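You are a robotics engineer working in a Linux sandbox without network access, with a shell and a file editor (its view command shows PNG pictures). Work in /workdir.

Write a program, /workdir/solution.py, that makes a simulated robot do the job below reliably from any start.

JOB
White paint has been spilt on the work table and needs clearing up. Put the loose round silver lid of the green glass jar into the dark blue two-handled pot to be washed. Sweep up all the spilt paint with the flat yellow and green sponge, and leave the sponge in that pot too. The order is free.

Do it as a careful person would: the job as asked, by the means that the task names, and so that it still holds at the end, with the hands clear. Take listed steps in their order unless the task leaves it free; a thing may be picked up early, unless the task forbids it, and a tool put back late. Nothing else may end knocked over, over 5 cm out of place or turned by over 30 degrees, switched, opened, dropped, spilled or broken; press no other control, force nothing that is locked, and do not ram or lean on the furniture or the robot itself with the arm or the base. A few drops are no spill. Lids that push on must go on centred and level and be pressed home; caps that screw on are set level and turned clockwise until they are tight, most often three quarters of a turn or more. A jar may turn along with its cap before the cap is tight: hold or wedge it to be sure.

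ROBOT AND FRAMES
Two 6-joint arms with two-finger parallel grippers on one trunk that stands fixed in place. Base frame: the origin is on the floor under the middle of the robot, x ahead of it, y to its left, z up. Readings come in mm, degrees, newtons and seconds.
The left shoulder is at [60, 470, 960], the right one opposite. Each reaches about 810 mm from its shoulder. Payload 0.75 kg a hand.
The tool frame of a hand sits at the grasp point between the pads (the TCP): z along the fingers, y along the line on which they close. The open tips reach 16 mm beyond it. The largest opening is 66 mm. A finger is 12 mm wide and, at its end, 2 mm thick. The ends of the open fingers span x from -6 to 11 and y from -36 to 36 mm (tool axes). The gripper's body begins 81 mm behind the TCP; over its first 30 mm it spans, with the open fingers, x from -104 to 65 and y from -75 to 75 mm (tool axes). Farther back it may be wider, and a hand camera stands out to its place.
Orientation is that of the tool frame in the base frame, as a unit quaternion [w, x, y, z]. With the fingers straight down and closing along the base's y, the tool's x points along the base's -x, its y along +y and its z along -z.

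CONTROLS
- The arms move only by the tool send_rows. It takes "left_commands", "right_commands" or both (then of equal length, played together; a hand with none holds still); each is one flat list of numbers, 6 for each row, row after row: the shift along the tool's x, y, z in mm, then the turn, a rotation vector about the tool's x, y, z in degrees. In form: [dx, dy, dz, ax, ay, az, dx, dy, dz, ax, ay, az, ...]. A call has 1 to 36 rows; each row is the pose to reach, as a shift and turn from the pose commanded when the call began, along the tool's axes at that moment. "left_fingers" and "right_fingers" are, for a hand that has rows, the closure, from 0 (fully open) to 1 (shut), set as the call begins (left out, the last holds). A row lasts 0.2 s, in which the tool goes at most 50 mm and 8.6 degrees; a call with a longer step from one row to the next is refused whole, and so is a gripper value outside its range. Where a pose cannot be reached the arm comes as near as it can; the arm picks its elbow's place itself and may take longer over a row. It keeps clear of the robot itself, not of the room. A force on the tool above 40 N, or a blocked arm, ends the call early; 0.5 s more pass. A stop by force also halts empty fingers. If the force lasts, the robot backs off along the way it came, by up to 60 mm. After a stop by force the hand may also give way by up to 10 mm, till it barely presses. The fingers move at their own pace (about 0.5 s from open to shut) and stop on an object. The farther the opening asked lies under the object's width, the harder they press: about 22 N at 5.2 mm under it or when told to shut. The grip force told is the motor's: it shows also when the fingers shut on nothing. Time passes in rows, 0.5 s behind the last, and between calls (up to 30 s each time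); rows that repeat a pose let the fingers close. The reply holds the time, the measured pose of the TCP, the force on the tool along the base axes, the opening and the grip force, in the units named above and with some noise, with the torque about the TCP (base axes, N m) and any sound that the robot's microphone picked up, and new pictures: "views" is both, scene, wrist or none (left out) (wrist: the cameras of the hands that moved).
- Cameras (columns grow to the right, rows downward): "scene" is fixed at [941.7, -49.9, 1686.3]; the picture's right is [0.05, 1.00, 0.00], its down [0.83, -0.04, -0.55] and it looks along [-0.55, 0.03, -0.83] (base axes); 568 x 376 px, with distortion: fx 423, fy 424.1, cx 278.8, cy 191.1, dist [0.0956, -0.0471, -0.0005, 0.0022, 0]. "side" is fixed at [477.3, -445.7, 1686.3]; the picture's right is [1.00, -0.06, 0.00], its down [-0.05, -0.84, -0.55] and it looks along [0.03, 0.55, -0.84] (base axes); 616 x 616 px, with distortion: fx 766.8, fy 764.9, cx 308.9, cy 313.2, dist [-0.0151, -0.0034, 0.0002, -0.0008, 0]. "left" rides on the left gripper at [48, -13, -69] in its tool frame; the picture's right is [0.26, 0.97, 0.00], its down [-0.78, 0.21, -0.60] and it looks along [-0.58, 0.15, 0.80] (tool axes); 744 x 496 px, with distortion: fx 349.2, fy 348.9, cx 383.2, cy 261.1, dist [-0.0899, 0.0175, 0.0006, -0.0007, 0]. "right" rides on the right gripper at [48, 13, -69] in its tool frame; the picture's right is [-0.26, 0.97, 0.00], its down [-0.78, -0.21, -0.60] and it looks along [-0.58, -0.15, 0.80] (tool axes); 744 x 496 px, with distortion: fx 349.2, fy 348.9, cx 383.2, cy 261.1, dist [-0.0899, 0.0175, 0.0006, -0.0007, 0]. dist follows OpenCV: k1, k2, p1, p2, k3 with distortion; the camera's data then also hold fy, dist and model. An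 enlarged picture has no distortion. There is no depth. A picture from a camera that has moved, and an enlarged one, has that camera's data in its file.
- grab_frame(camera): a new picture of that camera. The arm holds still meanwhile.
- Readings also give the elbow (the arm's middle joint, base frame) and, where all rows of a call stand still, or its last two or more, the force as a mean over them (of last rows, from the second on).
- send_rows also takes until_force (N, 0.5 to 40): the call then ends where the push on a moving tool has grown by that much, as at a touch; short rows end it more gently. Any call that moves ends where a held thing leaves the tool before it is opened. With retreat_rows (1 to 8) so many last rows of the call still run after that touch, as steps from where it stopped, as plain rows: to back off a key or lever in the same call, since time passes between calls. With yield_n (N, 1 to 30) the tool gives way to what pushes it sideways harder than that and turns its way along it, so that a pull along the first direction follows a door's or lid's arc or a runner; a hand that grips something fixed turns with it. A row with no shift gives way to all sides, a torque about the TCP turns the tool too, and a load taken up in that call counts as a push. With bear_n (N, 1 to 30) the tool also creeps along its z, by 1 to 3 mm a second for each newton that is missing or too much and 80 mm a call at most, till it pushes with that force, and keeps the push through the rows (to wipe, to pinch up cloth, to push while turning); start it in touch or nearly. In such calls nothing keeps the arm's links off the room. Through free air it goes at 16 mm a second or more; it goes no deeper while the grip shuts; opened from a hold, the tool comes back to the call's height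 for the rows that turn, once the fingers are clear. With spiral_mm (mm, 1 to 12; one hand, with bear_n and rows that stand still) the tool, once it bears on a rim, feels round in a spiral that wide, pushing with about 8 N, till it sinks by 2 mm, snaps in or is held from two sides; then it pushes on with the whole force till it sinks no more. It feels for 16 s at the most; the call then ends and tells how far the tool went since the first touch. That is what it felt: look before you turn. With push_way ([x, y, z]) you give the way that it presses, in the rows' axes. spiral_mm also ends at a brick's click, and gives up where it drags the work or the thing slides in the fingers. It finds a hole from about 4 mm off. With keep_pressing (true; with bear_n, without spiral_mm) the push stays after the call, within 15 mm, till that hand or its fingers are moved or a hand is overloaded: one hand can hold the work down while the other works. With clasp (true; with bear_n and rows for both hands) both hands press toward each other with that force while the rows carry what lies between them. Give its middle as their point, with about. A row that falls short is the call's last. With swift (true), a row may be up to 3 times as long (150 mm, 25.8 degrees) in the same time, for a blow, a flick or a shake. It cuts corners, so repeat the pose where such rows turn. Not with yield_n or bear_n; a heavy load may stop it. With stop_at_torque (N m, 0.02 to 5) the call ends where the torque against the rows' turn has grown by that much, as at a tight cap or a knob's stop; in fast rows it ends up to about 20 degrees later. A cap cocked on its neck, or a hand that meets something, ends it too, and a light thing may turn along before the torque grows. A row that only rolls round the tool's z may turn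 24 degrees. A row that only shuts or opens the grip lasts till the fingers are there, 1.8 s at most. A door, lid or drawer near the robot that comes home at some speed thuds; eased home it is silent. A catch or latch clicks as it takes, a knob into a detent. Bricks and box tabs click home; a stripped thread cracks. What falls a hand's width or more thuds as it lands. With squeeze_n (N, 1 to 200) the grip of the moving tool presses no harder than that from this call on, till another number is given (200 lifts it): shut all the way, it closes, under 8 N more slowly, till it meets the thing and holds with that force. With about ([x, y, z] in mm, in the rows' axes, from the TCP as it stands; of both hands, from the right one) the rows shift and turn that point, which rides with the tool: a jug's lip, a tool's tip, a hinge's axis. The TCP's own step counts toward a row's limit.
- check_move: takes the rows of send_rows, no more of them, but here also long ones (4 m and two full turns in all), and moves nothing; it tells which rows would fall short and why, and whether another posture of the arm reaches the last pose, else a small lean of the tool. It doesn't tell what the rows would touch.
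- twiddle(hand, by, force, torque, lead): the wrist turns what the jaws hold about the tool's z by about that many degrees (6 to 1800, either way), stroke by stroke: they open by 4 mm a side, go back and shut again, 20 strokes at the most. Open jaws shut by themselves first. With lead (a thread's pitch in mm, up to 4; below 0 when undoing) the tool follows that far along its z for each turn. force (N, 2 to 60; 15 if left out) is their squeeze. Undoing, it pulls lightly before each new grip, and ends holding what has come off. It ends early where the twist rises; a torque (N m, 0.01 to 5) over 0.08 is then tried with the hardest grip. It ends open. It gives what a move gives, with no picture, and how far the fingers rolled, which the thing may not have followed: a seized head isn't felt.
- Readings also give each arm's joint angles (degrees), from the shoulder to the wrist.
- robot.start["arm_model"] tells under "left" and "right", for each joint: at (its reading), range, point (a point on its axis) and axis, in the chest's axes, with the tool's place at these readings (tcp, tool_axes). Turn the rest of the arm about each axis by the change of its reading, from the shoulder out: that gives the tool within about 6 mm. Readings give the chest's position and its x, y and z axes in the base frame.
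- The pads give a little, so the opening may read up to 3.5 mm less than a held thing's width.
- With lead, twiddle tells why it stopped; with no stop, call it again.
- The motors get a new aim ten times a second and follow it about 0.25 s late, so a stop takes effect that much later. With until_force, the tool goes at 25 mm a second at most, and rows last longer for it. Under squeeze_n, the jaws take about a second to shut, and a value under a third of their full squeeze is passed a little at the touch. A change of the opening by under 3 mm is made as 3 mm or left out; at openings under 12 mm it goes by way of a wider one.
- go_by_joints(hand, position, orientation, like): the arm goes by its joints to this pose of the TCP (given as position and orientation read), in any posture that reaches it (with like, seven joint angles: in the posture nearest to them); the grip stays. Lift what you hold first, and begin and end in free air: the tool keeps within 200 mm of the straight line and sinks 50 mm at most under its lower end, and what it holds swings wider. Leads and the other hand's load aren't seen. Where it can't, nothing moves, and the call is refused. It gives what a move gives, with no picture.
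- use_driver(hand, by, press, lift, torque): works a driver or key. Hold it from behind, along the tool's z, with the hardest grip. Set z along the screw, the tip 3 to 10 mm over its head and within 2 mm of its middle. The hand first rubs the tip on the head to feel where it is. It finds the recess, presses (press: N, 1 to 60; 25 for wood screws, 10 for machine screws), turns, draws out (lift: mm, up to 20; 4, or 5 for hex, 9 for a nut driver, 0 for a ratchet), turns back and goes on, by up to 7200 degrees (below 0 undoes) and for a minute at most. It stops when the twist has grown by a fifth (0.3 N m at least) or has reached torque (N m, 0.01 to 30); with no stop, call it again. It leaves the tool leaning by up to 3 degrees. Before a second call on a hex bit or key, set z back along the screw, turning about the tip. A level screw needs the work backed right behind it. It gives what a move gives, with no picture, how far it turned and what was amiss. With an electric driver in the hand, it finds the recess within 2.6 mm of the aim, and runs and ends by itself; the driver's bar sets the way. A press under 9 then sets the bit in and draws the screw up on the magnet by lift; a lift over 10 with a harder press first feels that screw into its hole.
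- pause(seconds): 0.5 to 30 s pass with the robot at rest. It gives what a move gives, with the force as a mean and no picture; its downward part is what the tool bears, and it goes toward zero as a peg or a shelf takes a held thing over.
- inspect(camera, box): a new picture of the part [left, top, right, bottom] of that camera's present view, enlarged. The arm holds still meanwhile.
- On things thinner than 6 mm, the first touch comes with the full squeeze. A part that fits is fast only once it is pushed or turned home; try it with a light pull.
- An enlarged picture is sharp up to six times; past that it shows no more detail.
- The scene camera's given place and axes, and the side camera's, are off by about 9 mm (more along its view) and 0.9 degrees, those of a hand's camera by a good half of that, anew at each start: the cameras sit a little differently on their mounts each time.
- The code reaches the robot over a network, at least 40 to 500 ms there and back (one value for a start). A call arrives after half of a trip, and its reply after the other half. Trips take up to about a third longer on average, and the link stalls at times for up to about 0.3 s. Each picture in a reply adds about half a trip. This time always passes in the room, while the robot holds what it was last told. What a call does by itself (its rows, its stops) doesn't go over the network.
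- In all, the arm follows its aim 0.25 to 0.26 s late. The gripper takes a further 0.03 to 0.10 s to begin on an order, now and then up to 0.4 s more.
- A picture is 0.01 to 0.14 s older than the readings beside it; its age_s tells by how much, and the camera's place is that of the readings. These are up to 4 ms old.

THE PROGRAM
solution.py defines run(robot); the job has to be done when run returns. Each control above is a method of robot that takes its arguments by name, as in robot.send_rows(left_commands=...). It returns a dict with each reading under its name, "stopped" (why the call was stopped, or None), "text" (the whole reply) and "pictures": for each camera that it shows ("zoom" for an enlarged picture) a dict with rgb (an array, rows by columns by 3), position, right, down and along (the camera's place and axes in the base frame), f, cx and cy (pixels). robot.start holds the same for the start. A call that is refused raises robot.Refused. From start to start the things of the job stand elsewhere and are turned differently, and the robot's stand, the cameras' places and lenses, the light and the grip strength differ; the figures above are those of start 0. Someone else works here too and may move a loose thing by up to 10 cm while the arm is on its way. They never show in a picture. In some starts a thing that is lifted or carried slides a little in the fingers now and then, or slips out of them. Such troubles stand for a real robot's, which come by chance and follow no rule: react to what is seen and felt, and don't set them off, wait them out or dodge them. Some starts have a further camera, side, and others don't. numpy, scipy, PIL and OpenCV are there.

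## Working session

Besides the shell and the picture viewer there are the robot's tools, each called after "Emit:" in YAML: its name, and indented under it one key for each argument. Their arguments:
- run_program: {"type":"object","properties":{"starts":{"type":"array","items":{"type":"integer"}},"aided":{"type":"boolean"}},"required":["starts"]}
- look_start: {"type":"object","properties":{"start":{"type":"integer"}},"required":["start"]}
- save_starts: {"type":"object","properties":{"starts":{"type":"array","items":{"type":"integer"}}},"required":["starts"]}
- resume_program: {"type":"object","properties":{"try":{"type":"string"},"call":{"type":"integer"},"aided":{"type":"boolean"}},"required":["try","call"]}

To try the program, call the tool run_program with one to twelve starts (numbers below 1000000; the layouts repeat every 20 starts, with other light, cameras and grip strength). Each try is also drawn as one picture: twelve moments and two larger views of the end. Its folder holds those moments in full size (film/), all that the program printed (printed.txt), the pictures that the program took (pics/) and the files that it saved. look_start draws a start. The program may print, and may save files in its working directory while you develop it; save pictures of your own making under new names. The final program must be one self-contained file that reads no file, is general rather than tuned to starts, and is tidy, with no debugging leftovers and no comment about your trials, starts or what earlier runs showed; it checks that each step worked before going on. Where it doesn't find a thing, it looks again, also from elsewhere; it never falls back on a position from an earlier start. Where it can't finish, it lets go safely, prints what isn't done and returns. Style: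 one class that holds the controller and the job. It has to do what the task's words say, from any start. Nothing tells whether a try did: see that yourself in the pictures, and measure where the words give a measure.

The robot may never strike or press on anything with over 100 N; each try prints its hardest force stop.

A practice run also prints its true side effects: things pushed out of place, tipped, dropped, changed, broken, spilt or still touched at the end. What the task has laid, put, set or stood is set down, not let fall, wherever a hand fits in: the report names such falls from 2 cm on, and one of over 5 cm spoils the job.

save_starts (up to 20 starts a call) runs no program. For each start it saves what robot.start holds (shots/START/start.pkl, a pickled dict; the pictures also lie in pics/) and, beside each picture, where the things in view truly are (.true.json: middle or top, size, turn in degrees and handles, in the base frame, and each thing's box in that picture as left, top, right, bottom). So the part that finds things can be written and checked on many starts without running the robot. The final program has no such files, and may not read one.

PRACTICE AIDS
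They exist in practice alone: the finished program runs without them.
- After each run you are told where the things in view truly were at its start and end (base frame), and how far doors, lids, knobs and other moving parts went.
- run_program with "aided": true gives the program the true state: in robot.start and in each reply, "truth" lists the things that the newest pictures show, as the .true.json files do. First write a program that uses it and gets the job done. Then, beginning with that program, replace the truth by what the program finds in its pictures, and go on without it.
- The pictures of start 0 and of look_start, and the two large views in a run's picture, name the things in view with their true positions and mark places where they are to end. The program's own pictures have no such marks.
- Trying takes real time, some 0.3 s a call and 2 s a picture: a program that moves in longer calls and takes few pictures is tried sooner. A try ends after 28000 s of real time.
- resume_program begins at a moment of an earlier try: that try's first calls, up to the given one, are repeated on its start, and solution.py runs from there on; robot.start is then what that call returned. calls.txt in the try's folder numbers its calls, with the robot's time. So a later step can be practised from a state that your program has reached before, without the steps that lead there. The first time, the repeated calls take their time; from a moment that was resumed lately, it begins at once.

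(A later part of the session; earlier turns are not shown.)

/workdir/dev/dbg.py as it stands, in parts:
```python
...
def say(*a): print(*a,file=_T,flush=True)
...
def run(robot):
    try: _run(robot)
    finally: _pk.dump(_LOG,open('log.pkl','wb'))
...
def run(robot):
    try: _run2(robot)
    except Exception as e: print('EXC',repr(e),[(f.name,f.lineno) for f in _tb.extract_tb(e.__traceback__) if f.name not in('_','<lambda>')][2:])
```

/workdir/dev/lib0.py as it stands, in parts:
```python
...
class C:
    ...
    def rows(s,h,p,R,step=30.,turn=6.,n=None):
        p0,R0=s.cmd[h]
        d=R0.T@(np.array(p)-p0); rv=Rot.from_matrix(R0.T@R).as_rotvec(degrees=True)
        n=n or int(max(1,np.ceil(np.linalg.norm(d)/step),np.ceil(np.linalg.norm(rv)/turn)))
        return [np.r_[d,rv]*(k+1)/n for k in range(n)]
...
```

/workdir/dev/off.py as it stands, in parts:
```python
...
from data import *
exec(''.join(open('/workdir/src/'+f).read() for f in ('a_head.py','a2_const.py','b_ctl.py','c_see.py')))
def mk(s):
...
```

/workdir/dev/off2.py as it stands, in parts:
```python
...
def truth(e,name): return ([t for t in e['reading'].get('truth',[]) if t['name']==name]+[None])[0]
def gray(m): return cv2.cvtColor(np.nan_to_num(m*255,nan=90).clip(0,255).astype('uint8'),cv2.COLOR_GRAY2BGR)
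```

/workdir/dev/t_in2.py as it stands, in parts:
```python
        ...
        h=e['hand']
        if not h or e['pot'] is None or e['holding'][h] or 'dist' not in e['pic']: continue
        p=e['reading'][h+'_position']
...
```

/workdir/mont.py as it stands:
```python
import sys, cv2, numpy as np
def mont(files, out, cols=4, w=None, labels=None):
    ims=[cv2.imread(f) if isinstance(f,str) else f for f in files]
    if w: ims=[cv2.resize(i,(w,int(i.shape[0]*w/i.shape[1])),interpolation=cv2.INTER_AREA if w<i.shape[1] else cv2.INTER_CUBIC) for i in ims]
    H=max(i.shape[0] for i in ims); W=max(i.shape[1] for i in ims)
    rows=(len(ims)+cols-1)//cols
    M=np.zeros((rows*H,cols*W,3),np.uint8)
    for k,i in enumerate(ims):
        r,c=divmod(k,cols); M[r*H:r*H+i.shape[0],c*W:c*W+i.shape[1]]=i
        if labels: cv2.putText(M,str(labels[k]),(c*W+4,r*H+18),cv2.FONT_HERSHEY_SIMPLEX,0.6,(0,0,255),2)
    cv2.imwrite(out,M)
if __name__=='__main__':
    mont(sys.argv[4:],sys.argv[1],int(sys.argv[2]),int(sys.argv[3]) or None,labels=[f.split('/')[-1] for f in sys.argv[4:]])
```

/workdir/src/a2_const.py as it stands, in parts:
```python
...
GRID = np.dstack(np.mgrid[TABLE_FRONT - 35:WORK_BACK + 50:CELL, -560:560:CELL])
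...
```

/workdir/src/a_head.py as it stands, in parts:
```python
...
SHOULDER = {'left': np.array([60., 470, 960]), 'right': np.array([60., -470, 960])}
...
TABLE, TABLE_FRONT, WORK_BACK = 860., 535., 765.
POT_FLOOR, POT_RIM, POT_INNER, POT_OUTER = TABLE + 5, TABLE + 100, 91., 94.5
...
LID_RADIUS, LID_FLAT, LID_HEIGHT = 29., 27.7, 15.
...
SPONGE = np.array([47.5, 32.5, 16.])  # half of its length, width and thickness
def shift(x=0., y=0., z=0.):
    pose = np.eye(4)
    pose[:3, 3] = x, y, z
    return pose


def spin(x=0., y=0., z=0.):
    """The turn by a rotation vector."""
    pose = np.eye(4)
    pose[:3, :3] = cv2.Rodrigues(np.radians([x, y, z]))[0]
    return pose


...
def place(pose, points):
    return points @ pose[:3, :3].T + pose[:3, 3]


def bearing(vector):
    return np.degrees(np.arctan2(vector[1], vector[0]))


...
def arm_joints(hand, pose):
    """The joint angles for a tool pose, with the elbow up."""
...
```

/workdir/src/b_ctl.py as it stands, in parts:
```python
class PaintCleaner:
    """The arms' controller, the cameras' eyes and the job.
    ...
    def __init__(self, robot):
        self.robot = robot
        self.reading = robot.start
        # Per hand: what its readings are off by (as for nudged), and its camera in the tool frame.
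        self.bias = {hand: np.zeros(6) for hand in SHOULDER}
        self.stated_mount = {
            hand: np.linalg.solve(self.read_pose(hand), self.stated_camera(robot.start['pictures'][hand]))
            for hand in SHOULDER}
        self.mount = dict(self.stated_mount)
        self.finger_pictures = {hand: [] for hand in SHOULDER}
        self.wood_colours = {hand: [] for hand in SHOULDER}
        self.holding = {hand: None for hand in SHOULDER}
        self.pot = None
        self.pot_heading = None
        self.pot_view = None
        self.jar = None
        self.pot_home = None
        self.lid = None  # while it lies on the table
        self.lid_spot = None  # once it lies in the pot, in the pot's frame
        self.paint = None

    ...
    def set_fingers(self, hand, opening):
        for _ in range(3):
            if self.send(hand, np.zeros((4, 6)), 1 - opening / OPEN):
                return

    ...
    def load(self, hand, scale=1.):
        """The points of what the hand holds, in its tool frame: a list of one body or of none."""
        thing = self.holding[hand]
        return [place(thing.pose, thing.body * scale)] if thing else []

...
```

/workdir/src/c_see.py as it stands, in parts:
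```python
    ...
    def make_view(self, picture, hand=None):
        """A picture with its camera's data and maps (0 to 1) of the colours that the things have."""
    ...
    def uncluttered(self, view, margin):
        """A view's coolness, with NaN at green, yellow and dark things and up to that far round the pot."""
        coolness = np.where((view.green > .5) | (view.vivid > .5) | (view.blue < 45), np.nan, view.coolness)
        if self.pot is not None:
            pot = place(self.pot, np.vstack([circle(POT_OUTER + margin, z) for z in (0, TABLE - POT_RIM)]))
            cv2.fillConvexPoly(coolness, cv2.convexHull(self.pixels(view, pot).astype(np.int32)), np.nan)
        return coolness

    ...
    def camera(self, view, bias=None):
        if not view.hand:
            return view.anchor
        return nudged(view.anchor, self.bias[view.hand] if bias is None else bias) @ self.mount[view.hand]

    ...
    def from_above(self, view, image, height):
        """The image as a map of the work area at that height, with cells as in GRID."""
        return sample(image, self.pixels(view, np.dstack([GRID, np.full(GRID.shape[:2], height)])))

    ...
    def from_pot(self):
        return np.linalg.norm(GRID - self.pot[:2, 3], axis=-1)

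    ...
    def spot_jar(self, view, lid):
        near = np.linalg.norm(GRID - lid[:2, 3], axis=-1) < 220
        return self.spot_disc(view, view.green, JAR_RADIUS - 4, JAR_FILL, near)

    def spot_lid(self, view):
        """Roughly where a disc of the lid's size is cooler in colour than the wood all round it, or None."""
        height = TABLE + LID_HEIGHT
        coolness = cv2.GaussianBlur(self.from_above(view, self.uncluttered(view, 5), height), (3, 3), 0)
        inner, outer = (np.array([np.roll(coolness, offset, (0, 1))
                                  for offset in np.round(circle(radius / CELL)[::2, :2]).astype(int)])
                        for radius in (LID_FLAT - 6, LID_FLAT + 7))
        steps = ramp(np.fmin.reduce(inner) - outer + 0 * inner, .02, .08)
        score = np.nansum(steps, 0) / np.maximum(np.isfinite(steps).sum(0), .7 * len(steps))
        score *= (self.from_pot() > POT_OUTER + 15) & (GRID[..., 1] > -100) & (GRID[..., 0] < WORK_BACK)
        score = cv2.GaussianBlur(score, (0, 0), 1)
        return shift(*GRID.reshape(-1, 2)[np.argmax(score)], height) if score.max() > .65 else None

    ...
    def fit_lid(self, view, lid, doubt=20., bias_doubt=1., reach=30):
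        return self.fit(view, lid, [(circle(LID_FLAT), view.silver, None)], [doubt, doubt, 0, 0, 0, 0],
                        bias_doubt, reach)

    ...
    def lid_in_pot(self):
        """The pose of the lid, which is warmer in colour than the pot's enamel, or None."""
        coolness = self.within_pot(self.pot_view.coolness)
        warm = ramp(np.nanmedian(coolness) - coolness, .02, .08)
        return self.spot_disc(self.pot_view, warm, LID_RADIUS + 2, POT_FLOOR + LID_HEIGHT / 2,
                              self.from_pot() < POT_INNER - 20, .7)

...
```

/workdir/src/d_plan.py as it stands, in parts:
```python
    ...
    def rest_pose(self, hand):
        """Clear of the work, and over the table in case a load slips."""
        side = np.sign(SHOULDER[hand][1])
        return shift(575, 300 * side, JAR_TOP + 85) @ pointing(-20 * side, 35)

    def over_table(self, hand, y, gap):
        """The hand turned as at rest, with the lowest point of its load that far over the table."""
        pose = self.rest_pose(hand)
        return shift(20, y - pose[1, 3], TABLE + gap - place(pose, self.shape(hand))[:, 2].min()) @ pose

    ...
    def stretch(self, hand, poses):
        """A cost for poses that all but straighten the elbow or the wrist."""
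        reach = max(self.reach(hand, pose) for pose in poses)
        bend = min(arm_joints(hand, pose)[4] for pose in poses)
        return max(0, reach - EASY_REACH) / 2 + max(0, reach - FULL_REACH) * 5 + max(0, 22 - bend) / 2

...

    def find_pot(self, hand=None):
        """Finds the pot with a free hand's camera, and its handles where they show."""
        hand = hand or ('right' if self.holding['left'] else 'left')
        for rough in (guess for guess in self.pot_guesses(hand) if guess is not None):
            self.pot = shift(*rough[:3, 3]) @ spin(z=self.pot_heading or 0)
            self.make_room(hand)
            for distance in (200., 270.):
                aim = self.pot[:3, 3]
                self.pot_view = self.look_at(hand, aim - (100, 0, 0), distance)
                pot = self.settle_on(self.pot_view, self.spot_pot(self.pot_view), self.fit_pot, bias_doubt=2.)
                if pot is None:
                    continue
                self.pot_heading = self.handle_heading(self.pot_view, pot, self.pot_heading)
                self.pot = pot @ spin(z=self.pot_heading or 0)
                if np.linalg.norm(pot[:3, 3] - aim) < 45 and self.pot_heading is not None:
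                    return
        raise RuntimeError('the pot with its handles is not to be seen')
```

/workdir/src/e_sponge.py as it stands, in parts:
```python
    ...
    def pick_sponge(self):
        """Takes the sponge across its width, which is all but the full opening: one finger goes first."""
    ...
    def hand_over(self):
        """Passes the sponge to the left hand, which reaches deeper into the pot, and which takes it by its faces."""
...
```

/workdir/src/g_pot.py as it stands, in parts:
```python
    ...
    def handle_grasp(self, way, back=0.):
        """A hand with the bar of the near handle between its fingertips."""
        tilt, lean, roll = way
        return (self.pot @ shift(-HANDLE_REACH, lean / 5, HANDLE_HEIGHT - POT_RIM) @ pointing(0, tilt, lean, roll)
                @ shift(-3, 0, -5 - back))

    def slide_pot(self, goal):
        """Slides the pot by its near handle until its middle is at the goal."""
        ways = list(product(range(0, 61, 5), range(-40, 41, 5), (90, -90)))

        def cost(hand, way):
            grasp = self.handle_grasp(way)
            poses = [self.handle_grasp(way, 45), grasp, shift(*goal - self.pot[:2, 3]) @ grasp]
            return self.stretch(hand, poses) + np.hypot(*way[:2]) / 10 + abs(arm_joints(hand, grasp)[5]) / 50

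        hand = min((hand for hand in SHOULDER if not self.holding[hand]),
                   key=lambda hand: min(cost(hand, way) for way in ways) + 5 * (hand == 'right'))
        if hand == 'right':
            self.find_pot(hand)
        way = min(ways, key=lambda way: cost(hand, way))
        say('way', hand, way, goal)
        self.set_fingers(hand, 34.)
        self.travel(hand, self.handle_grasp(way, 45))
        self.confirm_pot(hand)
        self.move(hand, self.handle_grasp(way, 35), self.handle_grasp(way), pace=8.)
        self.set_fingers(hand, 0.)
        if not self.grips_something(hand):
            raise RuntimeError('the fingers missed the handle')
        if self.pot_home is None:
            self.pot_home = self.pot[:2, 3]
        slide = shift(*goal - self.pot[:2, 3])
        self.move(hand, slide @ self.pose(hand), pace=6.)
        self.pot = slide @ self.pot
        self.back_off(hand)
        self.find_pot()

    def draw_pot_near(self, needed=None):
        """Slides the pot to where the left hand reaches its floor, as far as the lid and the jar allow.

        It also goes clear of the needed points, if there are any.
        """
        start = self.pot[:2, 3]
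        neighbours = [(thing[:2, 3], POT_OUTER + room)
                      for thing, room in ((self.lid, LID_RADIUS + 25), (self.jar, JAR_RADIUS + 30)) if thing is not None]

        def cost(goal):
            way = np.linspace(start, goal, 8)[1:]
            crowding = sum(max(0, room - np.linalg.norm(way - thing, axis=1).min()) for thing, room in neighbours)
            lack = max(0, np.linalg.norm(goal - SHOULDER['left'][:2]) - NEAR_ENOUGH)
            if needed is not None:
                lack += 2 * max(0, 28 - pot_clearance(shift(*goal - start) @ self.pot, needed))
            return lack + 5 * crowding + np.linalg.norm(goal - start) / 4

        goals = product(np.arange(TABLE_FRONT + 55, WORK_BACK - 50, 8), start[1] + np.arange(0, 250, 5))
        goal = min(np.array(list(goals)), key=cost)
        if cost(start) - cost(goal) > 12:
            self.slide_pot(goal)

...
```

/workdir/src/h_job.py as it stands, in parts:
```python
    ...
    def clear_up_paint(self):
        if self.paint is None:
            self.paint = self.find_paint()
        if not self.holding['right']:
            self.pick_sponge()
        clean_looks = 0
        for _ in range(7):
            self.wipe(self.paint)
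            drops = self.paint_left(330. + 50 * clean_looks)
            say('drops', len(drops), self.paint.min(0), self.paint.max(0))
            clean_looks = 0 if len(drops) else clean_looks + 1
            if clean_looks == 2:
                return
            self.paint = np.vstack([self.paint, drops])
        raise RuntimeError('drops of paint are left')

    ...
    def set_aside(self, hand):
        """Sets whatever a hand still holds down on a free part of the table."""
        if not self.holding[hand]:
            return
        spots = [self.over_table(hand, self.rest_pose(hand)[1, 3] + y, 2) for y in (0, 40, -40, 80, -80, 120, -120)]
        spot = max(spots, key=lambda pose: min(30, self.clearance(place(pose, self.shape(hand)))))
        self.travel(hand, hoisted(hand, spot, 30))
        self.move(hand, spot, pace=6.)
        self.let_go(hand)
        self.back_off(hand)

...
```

View /workdir/view/a.png

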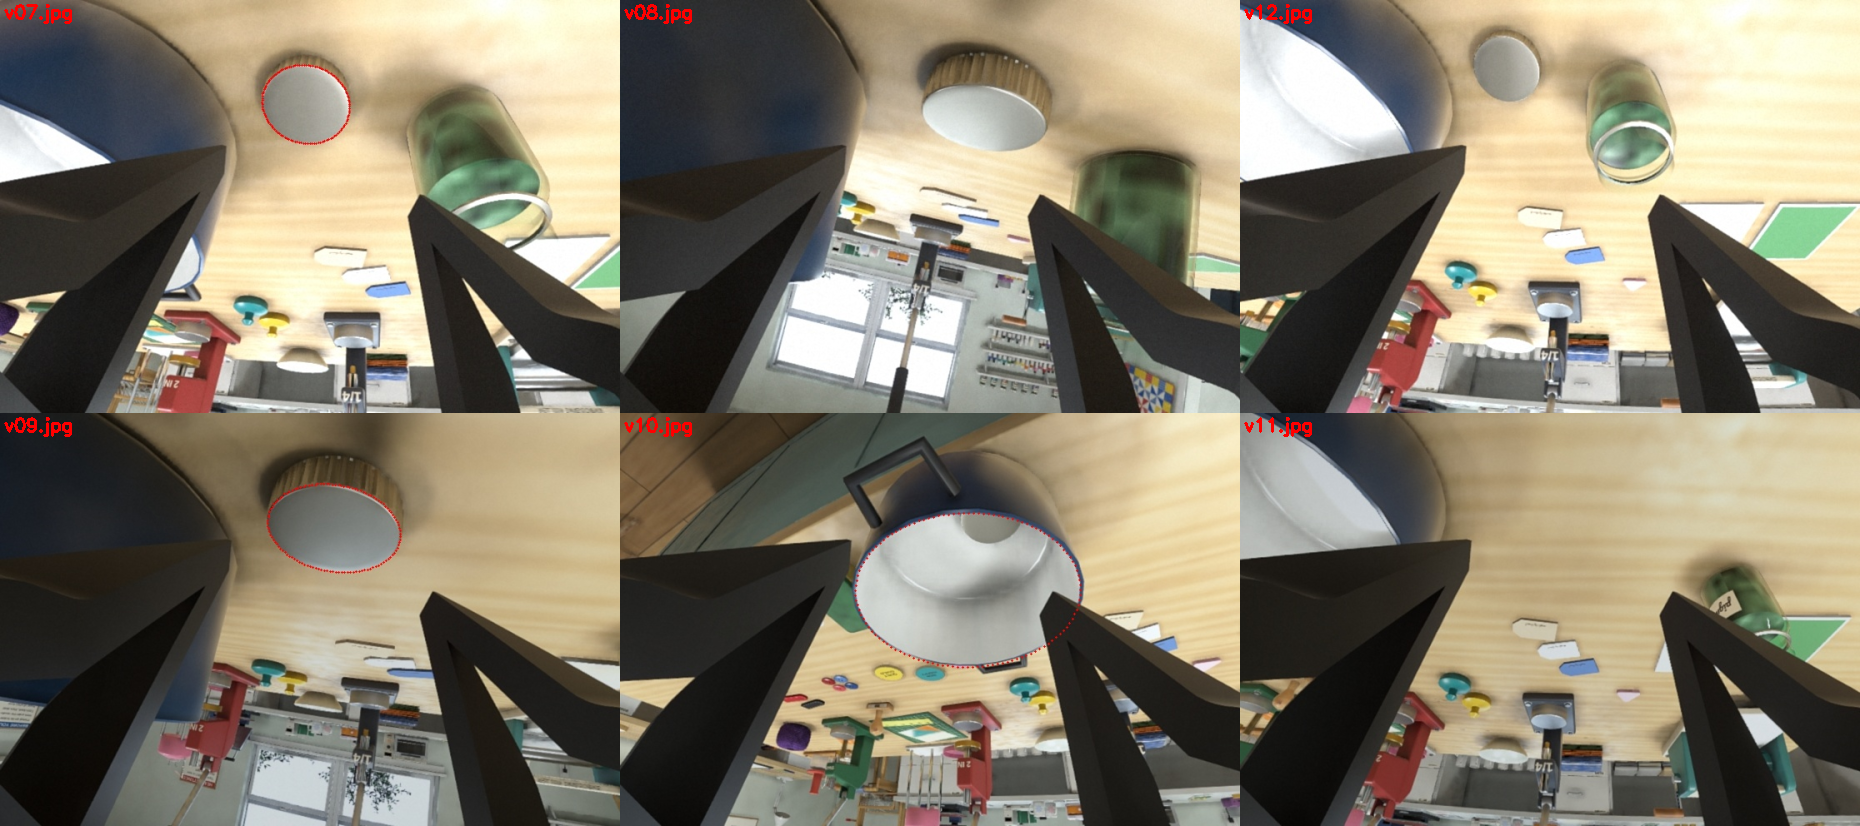

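```bash
cd /workdir && cat > dev/tmp1.py <<'E'
from dev.off2 import *
l=load('025_start68'); ims=[]
c,v=at(l[8]); print(c.spot_lid(v)); P,b,q=c.fit_lid(v,shift(587.2,233.4,875),bias_doubt=.7); print(P[:3,3],b,q)
m=c.from_above(v,c.uncluttered(v,5),875)
cv2.imwrite('/tmp/s0.png',cv2.resize(gray((m[10:90,350:450]+.6)/.8),None,fx=6,fy=6,interpolation=0)); cv2.imwrite('/tmp/s1.png',gray(v.silver))
import subprocess; subprocess.run(['python3','mont.py','view/a.png','2','600','/tmp/s0.png','/tmp/s1.png'])
E
python3 -m dev.tmp1; sed -e "s/if not h or e\['pot'\]/if h!='left' or e['pot']/" dev/t_in2.py > dev/t_in4.py; python3 -m dev.t_in4 021 022 023 025
```

```text
None
[558.2 234.3 875. ] [  0.    0.  -19.1   4.2  -8.8   0. ] 0.425
(np.False_, np.False_) 108 min [0. 0. 0.] max [31.5  0.   0.1] worst [('022_start40', 62, 'left')] [('023_start46', 5, 'left')]
(np.True_, np.False_) 174 min [50.  0.  0.] max [99.8  0.   0.3] worst [('025_start65', 10, 'left')] [('023_start46', 19, 'left')]
(np.True_, np.True_) 58 min [5.1 0.  6.1] max [79.   0.  24.3] worst [('025_start65', 58, 'left')] [('023_start46', 39, 'left')]
(np.False_, np.True_) 6 min [52.   0.  10.9] max [65.3  0.  17.7] worst [('023_start40', 115, 'left')] [('023_start40', 113, 'left')]
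```

View /workdir/view/a.png

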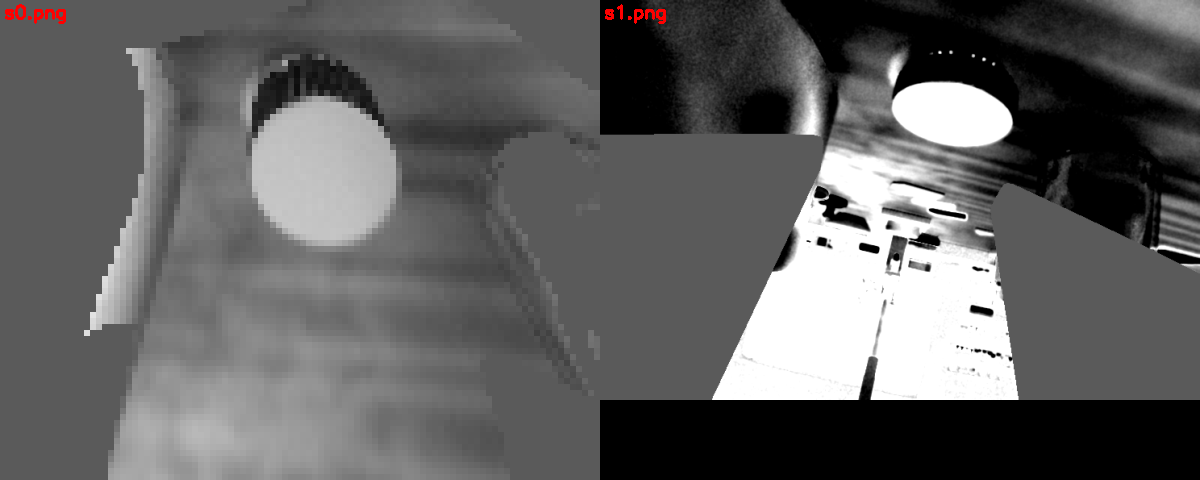

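```bash
cd /workdir && python3 -m dev.mk_lidset | tail -c 200; python3 - <<'E'
from dev.ed import *
sub('c_see.py',"for radius in (LID_FLAT - 6, LID_FLAT + 7))","for radius in (LID_FLAT - 10, LID_FLAT + 9))")
sub('c_see.py',"""        score = cv2.GaussianBlur(score, (0, 0), 1)
""","""        score = cv2.GaussianBlur(score, (0, 0), 1.5)
""")
sub('c_see.py',"if score.max() > .65 else None","if score.max() > self.THR else None")
sub('c_see.py',"        return shift(*GRID.reshape(-1, 2)[np.argmax(score)], height)","        self.score = score\n        return shift(*GRID.reshape(-1, 2)[np.argmax(score)], height)")
E
cat > dev/t_lid3.py <<'E'
from dev.off2 import *
S=pickle.load(open('/tmp/lidset.pkl','rb')); PaintCleaner.THR=0; rows=[]
for e in S:
    if e['run'][0][:3]<'021': continue
    c,v=at(e); u=np.array(truth(e,'jar lid')['centre'][:2])
    sil=c.from_above(v,v.silver,TABLE+LID_HEIGHT)
    vis=np.isfinite(sil[np.linalg.norm(GRID-u,axis=-1)<28]).mean()
    P=c.spot_lid(v); near=np.linalg.norm(GRID-u,axis=-1)<50
    close=e['hand'] and np.linalg.norm(c.camera(v)[:3,3]-[*u,875])<240 and vis>.85
    q=c.fit_lid(v,P,bias_doubt=.7)[2] if close else np.nan
    rows.append((e['run'],e['hand'],vis,c.score[near].max(),c.score[~near].max(),q,GRID.reshape(-1,2)[np.argmax(c.score*~near)]))
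a=np.array([r[2:6] for r in rows]); ok=a[:,0]>.85; np.set_printoptions(precision=2)
print(len(a),'true',np.percentile(a[ok,1],[0,1,2,5,10,50]),'false',np.percentile(a[:,2],[50,90,95,98,99,100]),'q',np.nanpercentile(a[:,3],[0,1,5,50]))
print([(r[0],round(float(r[3]),2)) for r in sorted([r for r in rows if r[2]>.85],key=lambda r:r[3])[:6]]); print([(r[0],r[1],round(float(r[4]),2),r[6]) for r in sorted(rows,key=lambda r:-r[4])[:6]])
print([(r[0],round(float(r[5]),2)) for r in sorted([r for r in rows if r[5]==r[5]],key=lambda r:r[5])[:4]])
E
python3 -m dev.t_lid3
```

```text
tart67 7; 024_start68 12; 024_start69 11; 024_start70 7; 024_start71 7; 025_start40 11; 025_start63 29; 025_start64 13; 025_start65 8; 025_start66 8; 025_start67 7; 025_start68 37; 025_start69 7; 585
492 true [0.65 0.74 0.78 0.87 0.96 1.  ] false [0.36 0.54 0.59 0.62 0.65 0.79] q [0.82 0.95 1.   1.  ]
[(('025_start40', 1), 0.65), (('022_start40', 26), 0.69), (('022_start40', 9), 0.71), (('025_start63', 56), 0.71), (('022_start40', 50), 0.74), (('025_start66', 9), 0.75)]
[(('022_start40', 50), None, 0.79, array([738.,  14.])), (('022_start40', 26), None, 0.78, array([738.,  12.])), (('022_start40', 9), None, 0.7, array([746.,  14.])), (('022_start36', 8), 'left', 0.68, array([752., 474.])), (('024_start66', 6), 'left', 0.66, array([758., 500.])), (('023_start57', 8), 'left', 0.65, array([760.,  14.]))]
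[(('025_start68', 20), 0.82), (('025_start63', 19), 0.91), (('025_start66', 9), 0.96), (('021_start21', 3), 1.0)]
```

```bash
cd /workdir && python3 - <<'E'
from dev.ed import *
sub('c_see.py',"if score.max() > self.THR else None","if score.max() > .65 else None")
sub('c_see.py',"        self.score = score\n","")
sub('c_see.py',"(GRID[..., 1] > -100) & (GRID[..., 0] < WORK_BACK)","(GRID[..., 1] > -100) & (GRID[..., 0] < WORK_BACK - 15)")
sub('c_see.py',"self.from_pot() < POT_INNER - 20, .7)","self.from_pot() < POT_INNER - 20, .45)")
E
cat dev/t_lay.py
```

```text
from dev.off2 import *
import json
say=print
class Stop(Exception): pass
for s in range(20):
    t={}
    for f in glob.glob('shots/%d/pics/*.true.json'%s):
        d=json.load(open(f)); d=d if isinstance(d,list) else d.get('things',d)
        for x in d: t[x['name']]=x
    S=pickle.load(open('shots/%d/start.pkl'%s,'rb')); c=PaintCleaner(SimpleNamespace(start=S))
    p=t['enamel dye pot']; c.pot=shift(*p['centre'][:2],POT_RIM)@spin(z=(p['yaw']+90)%180-90); lid=shift(*t['jar lid']['centre'])
    c.jar=c.spot_jar(c.make_view(S['pictures']['scene']),lid)
    C=np.array(t['sponge']['corners']); e=[C[1]-C[0],C[2]-C[1]]; e=max(e,key=lambda v:np.linalg.norm(v[:2])); h=(bearing(e)+50)%180-50
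    sp=shift(*t['sponge']['centre'])@spin(z=h); out=[]
    def slide(g): c.pot=shift(*g-c.pot[:2,3])@c.pot; out.append(g)
    c.slide_pot=slide; c.draw_pot_near(lid); out.append('|'); c.draw_pot_near(); out.append('|')
    c.locate=lambda *a: sp
    def trav(*a): raise Stop
    c.travel=trav
    import dev.off2 as m; m.say=lambda *a: out.extend(np.round(x) for x in a[1:])
    try: c.pick_sponge()
    except Stop: pass
    print(s,sp[:2,3],'%.0f'%h,'jar',None if c.jar is None else c.jar[:2,3],*out)
```

```bash
cd /workdir && python3 - <<'E'
from dev.ed import *
cut('g_pot.py',"    def slide_pot(self, goal):","        self.set_fingers(hand, 34.)",'''    def handle_way(self, hand, goal):
        """The best way for a hand to take the handle and slide the pot to the goal, and its cost."""
        def cost(way):
            grasp = self.handle_grasp(way)
            poses = [self.handle_grasp(way, 45), grasp, shift(*goal - self.pot[:2, 3]) @ grasp]
            return self.stretch(hand, poses) + np.hypot(*way[:2]) / 10 + abs(arm_joints(hand, grasp)[5]) / 50

        way = min(product(range(0, 61, 5), range(-40, 41, 5), (90, -90)), key=cost)
        return way, cost(way)

    def slide_pot(self, goal):
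        """Slides the pot by its near handle until its middle is at the goal; the left hand does it if it is free."""
        hand = 'right' if self.holding['left'] else 'left'
        if self.handle_way(hand, goal)[1] > 25:
            self.set_aside('left')
            raise RuntimeError(f'the {hand} hand does not reach the handle')
        if hand == 'right':
            self.find_pot()
        way, _ = self.handle_way(hand, goal)
        say('way', hand, way, _, goal)
''')
sub('g_pot.py',"start[1] + np.arange(0, 250, 5))","self.pot_least_y + np.arange(0, 250, 5))")
sub('b_ctl.py',"        self.pot_home = None\n","        self.pot_home = None\n        self.pot_least_y = np.inf  # the sponge may lie to the right of where the pot has stood\n")
sub('d_plan.py',"""                if np.linalg.norm(pot[:3, 3] - aim) < 45 and self.pot_heading is not None:
""","""                if np.linalg.norm(pot[:3, 3] - aim) < 45 and self.pot_heading is not None:
                    self.pot_least_y = min(self.pot_least_y, pot[1, 3])
""")
sub('d_plan.py',"""    def find_pot(self, hand=None):
""","""    def find_pot(self):
""")
sub('d_plan.py',"hand = hand or ('right' if self.holding['left'] else 'left')","hand = 'right' if self.holding['left'] else 'left'")
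sub('h_job.py',"""                self.pick_sponge()
            self.hand_over()""","""                self.pick_sponge()
            self.draw_pot_near()
            self.hand_over()""")
sub('h_job.py',"""        spots = [self.over_table(hand, self.rest_pose(hand)[1, 3] + y, 2) for y in (0, 40, -40, 80, -80, 120, -120)]
""","""        spots = [self.over_table(hand, np.sign(SHOULDER[hand][1]) * y, 2) for y in (380, 420, 340, 300, 460, 260)]
""")
E
cat > dev/t_lay.py <<'E'
from dev.off2 import *
import json, dev.off2 as m
class Stop(Exception): pass
def segdist(p,sp):
    q=np.abs(place(np.linalg.inv(sp),np.r_[p,876.])[:2])-SPONGE[:2]; return np.linalg.norm(np.maximum(q,0))-POT_OUTER
D=[tuple(map(float,a.split(','))) for a in sys.argv[1:]]
for s in range(20):
  for d in D:
    t={}
    for f in glob.glob('shots/%d/pics/*.true.json'%s):
        x=json.load(open(f)); x=x if isinstance(x,list) else x.get('things',x)
        for y in x: t[y['name']]=y
    S=pickle.load(open('shots/%d/start.pkl'%s,'rb')); c=PaintCleaner(SimpleNamespace(start=S))
    p=t['enamel dye pot']; c.pot=shift(*np.add(p['centre'][:2],d),POT_RIM)@spin(z=(p['yaw']+90)%180-90); lid=shift(*t['jar lid']['centre'])
    c.pot_least_y=min(p['centre'][1],c.pot[1,3]); home=c.pot[:2,3].copy()
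    c.jar=shift(*t['pigment jar']['centre']) if 'pigment jar' in t else c.spot_jar(c.make_view(S['pictures']['scene']),lid)
    if np.linalg.norm(c.jar[:2,3]-home)<135: print(s,d,'overlaps jar'); continue
    C=np.array(t['sponge']['corners']); e=[C[1]-C[0],C[2]-C[1]]; e=max(e,key=lambda v:np.linalg.norm(v[:2])); h=(bearing(e)+50)%180-50
    sp=shift(*t['sponge']['centre'])@spin(z=h); out=[]; hand=['left']
    def slide(g):
        w,cost=c.handle_way(hand[0],g); way=np.linspace(c.pot[:2,3],g,10)
        out.append('%s(%d,%d)c%d s%d j%d'%(hand[0][0],*g,cost,min(segdist(x,sp) for x in way),np.linalg.norm(way-c.jar[:2,3],axis=1).min()-128.5)); c.pot=shift(*g-c.pot[:2,3])@c.pot
    c.slide_pot=slide; c.lid=lid; c.draw_pot_near(); out.append('|'); c.lid=None; hand[0]='right'; c.draw_pot_near(); out.append('D%d |'%np.linalg.norm(c.pot[:2,3]-SHOULDER['left'][:2])); hand[0]='left'
    c.locate=lambda *a: sp
    def trav(*a): raise Stop
    c.travel=trav
    m.say=lambda *a: out.append('awk%d'%a[2])
    try: c.pick_sponge()
    except Stop: pass
    out.append('|'); c.draw_pot_near(); out.append('D%d |'%np.linalg.norm(c.pot[:2,3]-SHOULDER['left'][:2])); slide(home)
    print(s,'jar',c.jar[:2,3].astype(int),*out)
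E
(python3 -m dev.t_lay 0,0 > /tmp/l0.txt &  python3 -m dev.t_lay 68,40 > /tmp/l1.txt; wait); cat /tmp/l0.txt; echo; cat /tmp/l1.txt
```

```text
0 jar [718 226] l(590,32)c3 s30 j103 | r(590,97)c5 s45 j53 D648 | awk0 | D648 | l(611,17)c3 s30 j53

0 jar [718 226] l(590,17)c3 s30 j44 | r(590,97)c5 s30 j53 D648 | awk0 | D648 | l(679,57)c3 s72 j41Traceback (most recent call last):
  File "<frozen runpy>", line 203, in _run_module_as_main
  File "<frozen runpy>", line 88, in _run_code
  File "/workdir/dev/t_lay.py", line 17, in <module>
    if np.linalg.norm(c.jar[:2,3]-home)<135: print(s,d,'overlaps jar'); continue
                      ~~~~~^^^^^^
TypeError: 'NoneType' object is not subscriptable
Traceback (most recent call last):
  File "/workdir/dev/t_lay.py", line 17, in <module>
    if np.linalg.norm(c.jar[:2,3]-home)<135: print(s,d,'overlaps jar'); continue
                      ~~~~~^^^^^^
TypeError: 'NoneType' object is not subscriptable
```

```bash
cd /workdir && cat mk.sh && wc -l src/*.py && cat dev/t_lay.py && cat dev/dbg.py
```

```text
#!/bin/bash
# mk.sh extra-files... : builds solution.py
cd /workdir; cat src/a_head.py src/a2_const.py src/[b-z]_*.py "$@" > solution.py; python3 -m py_compile solution.py
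   22 src/a2_const.py
  223 src/a_head.py
  141 src/b_ctl.py
  274 src/c_see.py
  172 src/d_plan.py
  117 src/e_sponge.py
   30 src/f_lid.py
  124 src/g_pot.py
   97 src/h_job.py
    4 src/z_run.py
 1204 total
from dev.off2 import *
import json, dev.off2 as m
class Stop(Exception): pass
def segdist(p,sp):
    q=np.abs(place(np.linalg.inv(sp),np.r_[p,876.])[:2])-SPONGE[:2]; return np.linalg.norm(np.maximum(q,0))-POT_OUTER
D=[tuple(map(float,a.split(','))) for a in sys.argv[1:]]
for s in range(20):
  for d in D:
    t={}
    for f in glob.glob('shots/%d/pics/*.true.json'%s):
        x=json.load(open(f)); x=x if isinstance(x,list) else x.get('things',x)
        for y in x: t[y['name']]=y
    S=pickle.load(open('shots/%d/start.pkl'%s,'rb')); c=PaintCleaner(SimpleNamespace(start=S))
    p=t['enamel dye pot']; c.pot=shift(*np.add(p['centre'][:2],d),POT_RIM)@spin(z=(p['yaw']+90)%180-90); lid=shift(*t['jar lid']['centre'])
    c.pot_least_y=min(p['centre'][1],c.pot[1,3]); home=c.pot[:2,3].copy()
    c.jar=shift(*t['pigment jar']['centre']) if 'pigment jar' in t else c.spot_jar(c.make_view(S['pictures']['scene']),lid)
    if np.linalg.norm(c.jar[:2,3]-home)<135: print(s,d,'overlaps jar'); continue
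    C=np.array(t['sponge']['corners']); e=[C[1]-C[0],C[2]-C[1]]; e=max(e,key=lambda v:np.linalg.norm(v[:2])); h=(bearing(e)+50)%180-50
    sp=shift(*t['sponge']['centre'])@spin(z=h); out=[]; hand=['left']
    def slide(g):
        w,cost=c.handle_way(hand[0],g); way=np.linspace(c.pot[:2,3],g,10)
        out.append('%s(%d,%d)c%d s%d j%d'%(hand[0][0],*g,cost,min(segdist(x,sp) for x in way),np.linalg.norm(way-c.jar[:2,3],axis=1).min()-128.5)); c.pot=shift(*g-c.pot[:2,3])@c.pot
    c.slide_pot=slide; c.lid=lid; c.draw_pot_near(); out.append('|'); c.lid=None; hand[0]='right'; c.draw_pot_near(); out.append('D%d |'%np.linalg.norm(c.pot[:2,3]-SHOULDER['left'][:2])); hand[0]='left'
    c.locate=lambda *a: sp
    def trav(*a): raise Stop
    c.travel=trav
    m.say=lambda *a: out.append('awk%d'%a[2])
    try: c.pick_sponge()
    except Stop: pass
    out.append('|'); c.draw_pot_near(); out.append('D%d |'%np.linalg.norm(c.pot[:2,3]-SHOULDER['left'][:2])); slide(home)
    print(s,'jar',c.jar[:2,3].astype(int),*out)

# ======== dev harness
import pickle as _pk, time as _tm
np.set_printoptions(suppress=True, precision=1, linewidth=220)
_T=open('dbg.txt','w'); _LOG=[]; _N=[0]
def say(*a): print(*a,file=_T,flush=True)
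def _wrap(name):
    def deco(f):
        orig=getattr(PaintCleaner,name); setattr(PaintCleaner,name,lambda s,*a,**k: f(orig,s,*a,**k))
    return deco
def _desc(T): return np.r_[T[:3,3],Rotation.from_matrix(T[:3,:3]).as_rotvec(degrees=True)]
def _hd(T): return np.r_[T[:3,3],Rotation.from_matrix(T[:3,:3]@np.diag([-1,1,-1.])).as_euler('ZYX',degrees=True)*[1,-1,1]]
@_wrap('move')
def _(o,s,h,*g,**k):
    try: return o(s,h,*g,**k)
    finally:
        p=s.pose(h); r=s.reading
        say('%5.0f'%r['time'],h[0],'to',_hd(g[-1]).round(),'e',p[:3,3]-g[-1][:3,3],'%.1f'%np.linalg.norm(step_between(p,g[-1])[3:]),'Fz',r[h+'_wrist_force'][2],'w',r[h+'_grip_width'],r[h+'_finger_force'])
@_wrap('send')
def _(o,s,h,rows,closure=None,**k):
    try: return o(s,h,rows,closure,**k)
    finally:
        r=s.reading; extra=[l[:110] for l in r['text'].split('\n') if not l.startswith(('left_','right_','chest','time','truth')) and 'allow a turn' not in l and 'picture' not in l and len(l)<400 and l.strip()]
        if closure is not None or extra: say('%5.0f'%r['time'],h[0],'send',closure if closure is None else round(66*(1-closure)),'w',r[h+'_grip_width'],r[h+'_finger_force'],*extra[:2])
@_wrap('make_view')
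def _(o,s,pic,hand=None):
    v=o(s,pic,hand)
    if not _LOG or _LOG[-1]['pic'] is not pic:
        _LOG.append(dict(pic=pic,hand=hand,reading={k:x for k,x in s.reading.items() if k!='pictures'}))
    _LOG[-1].update(bias={h:b.copy() for h,b in s.bias.items()},mount=dict(s.mount),pot=s.pot,holding=dict(s.holding),more=dict(jar=s.jar,paint=s.paint,wood_colours={h:list(x) for h,x in s.wood_colours.items()}))
    v.n=len(_LOG)-1; v.img=np.ascontiguousarray(pic['rgb'][:,:,::-1]); cv2.imwrite('v%02d.jpg'%v.n,v.img); return v
@_wrap('fit')
def _(o,s,v,pose,outl,*a,**k):
    P,b,q=o(s,v,pose,outl,*a,**k); say('      fit v%02d'%v.n,_desc(P),'d',P[:3,3]-pose[:3,3],'bias',b[2:5],'q %.2f'%q)
    for body,_,us in outl:
        pts,_=silhouette(body,s.pixels(v,place(P,body),b))
        if us: pts=pts[us(pts)]
        for x in s.pixels(v,place(P,pts),b): cv2.circle(v.img,tuple(np.round(x).astype(int).tolist()),1,(0,0,255),-1)
    cv2.imwrite('v%02d.jpg'%v.n,v.img); return P,b,q
@_wrap('best_match')
def _(o,s,*a,**k):
    r=o(s,*a,**k); say('      match',r[0],r[1],'%.2f'%r[2]); return r
_run=run
def run(robot):
    try: _run(robot)
    finally: _pk.dump(_LOG,open('log.pkl','wb'))
import traceback as _tb
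_run2=run
def run(robot):
    try: _run2(robot)
    except Exception as e: print('EXC',repr(e),[(f.name,f.lineno) for f in _tb.extract_tb(e.__traceback__) if f.name not in('_','<lambda>')][2:])
```

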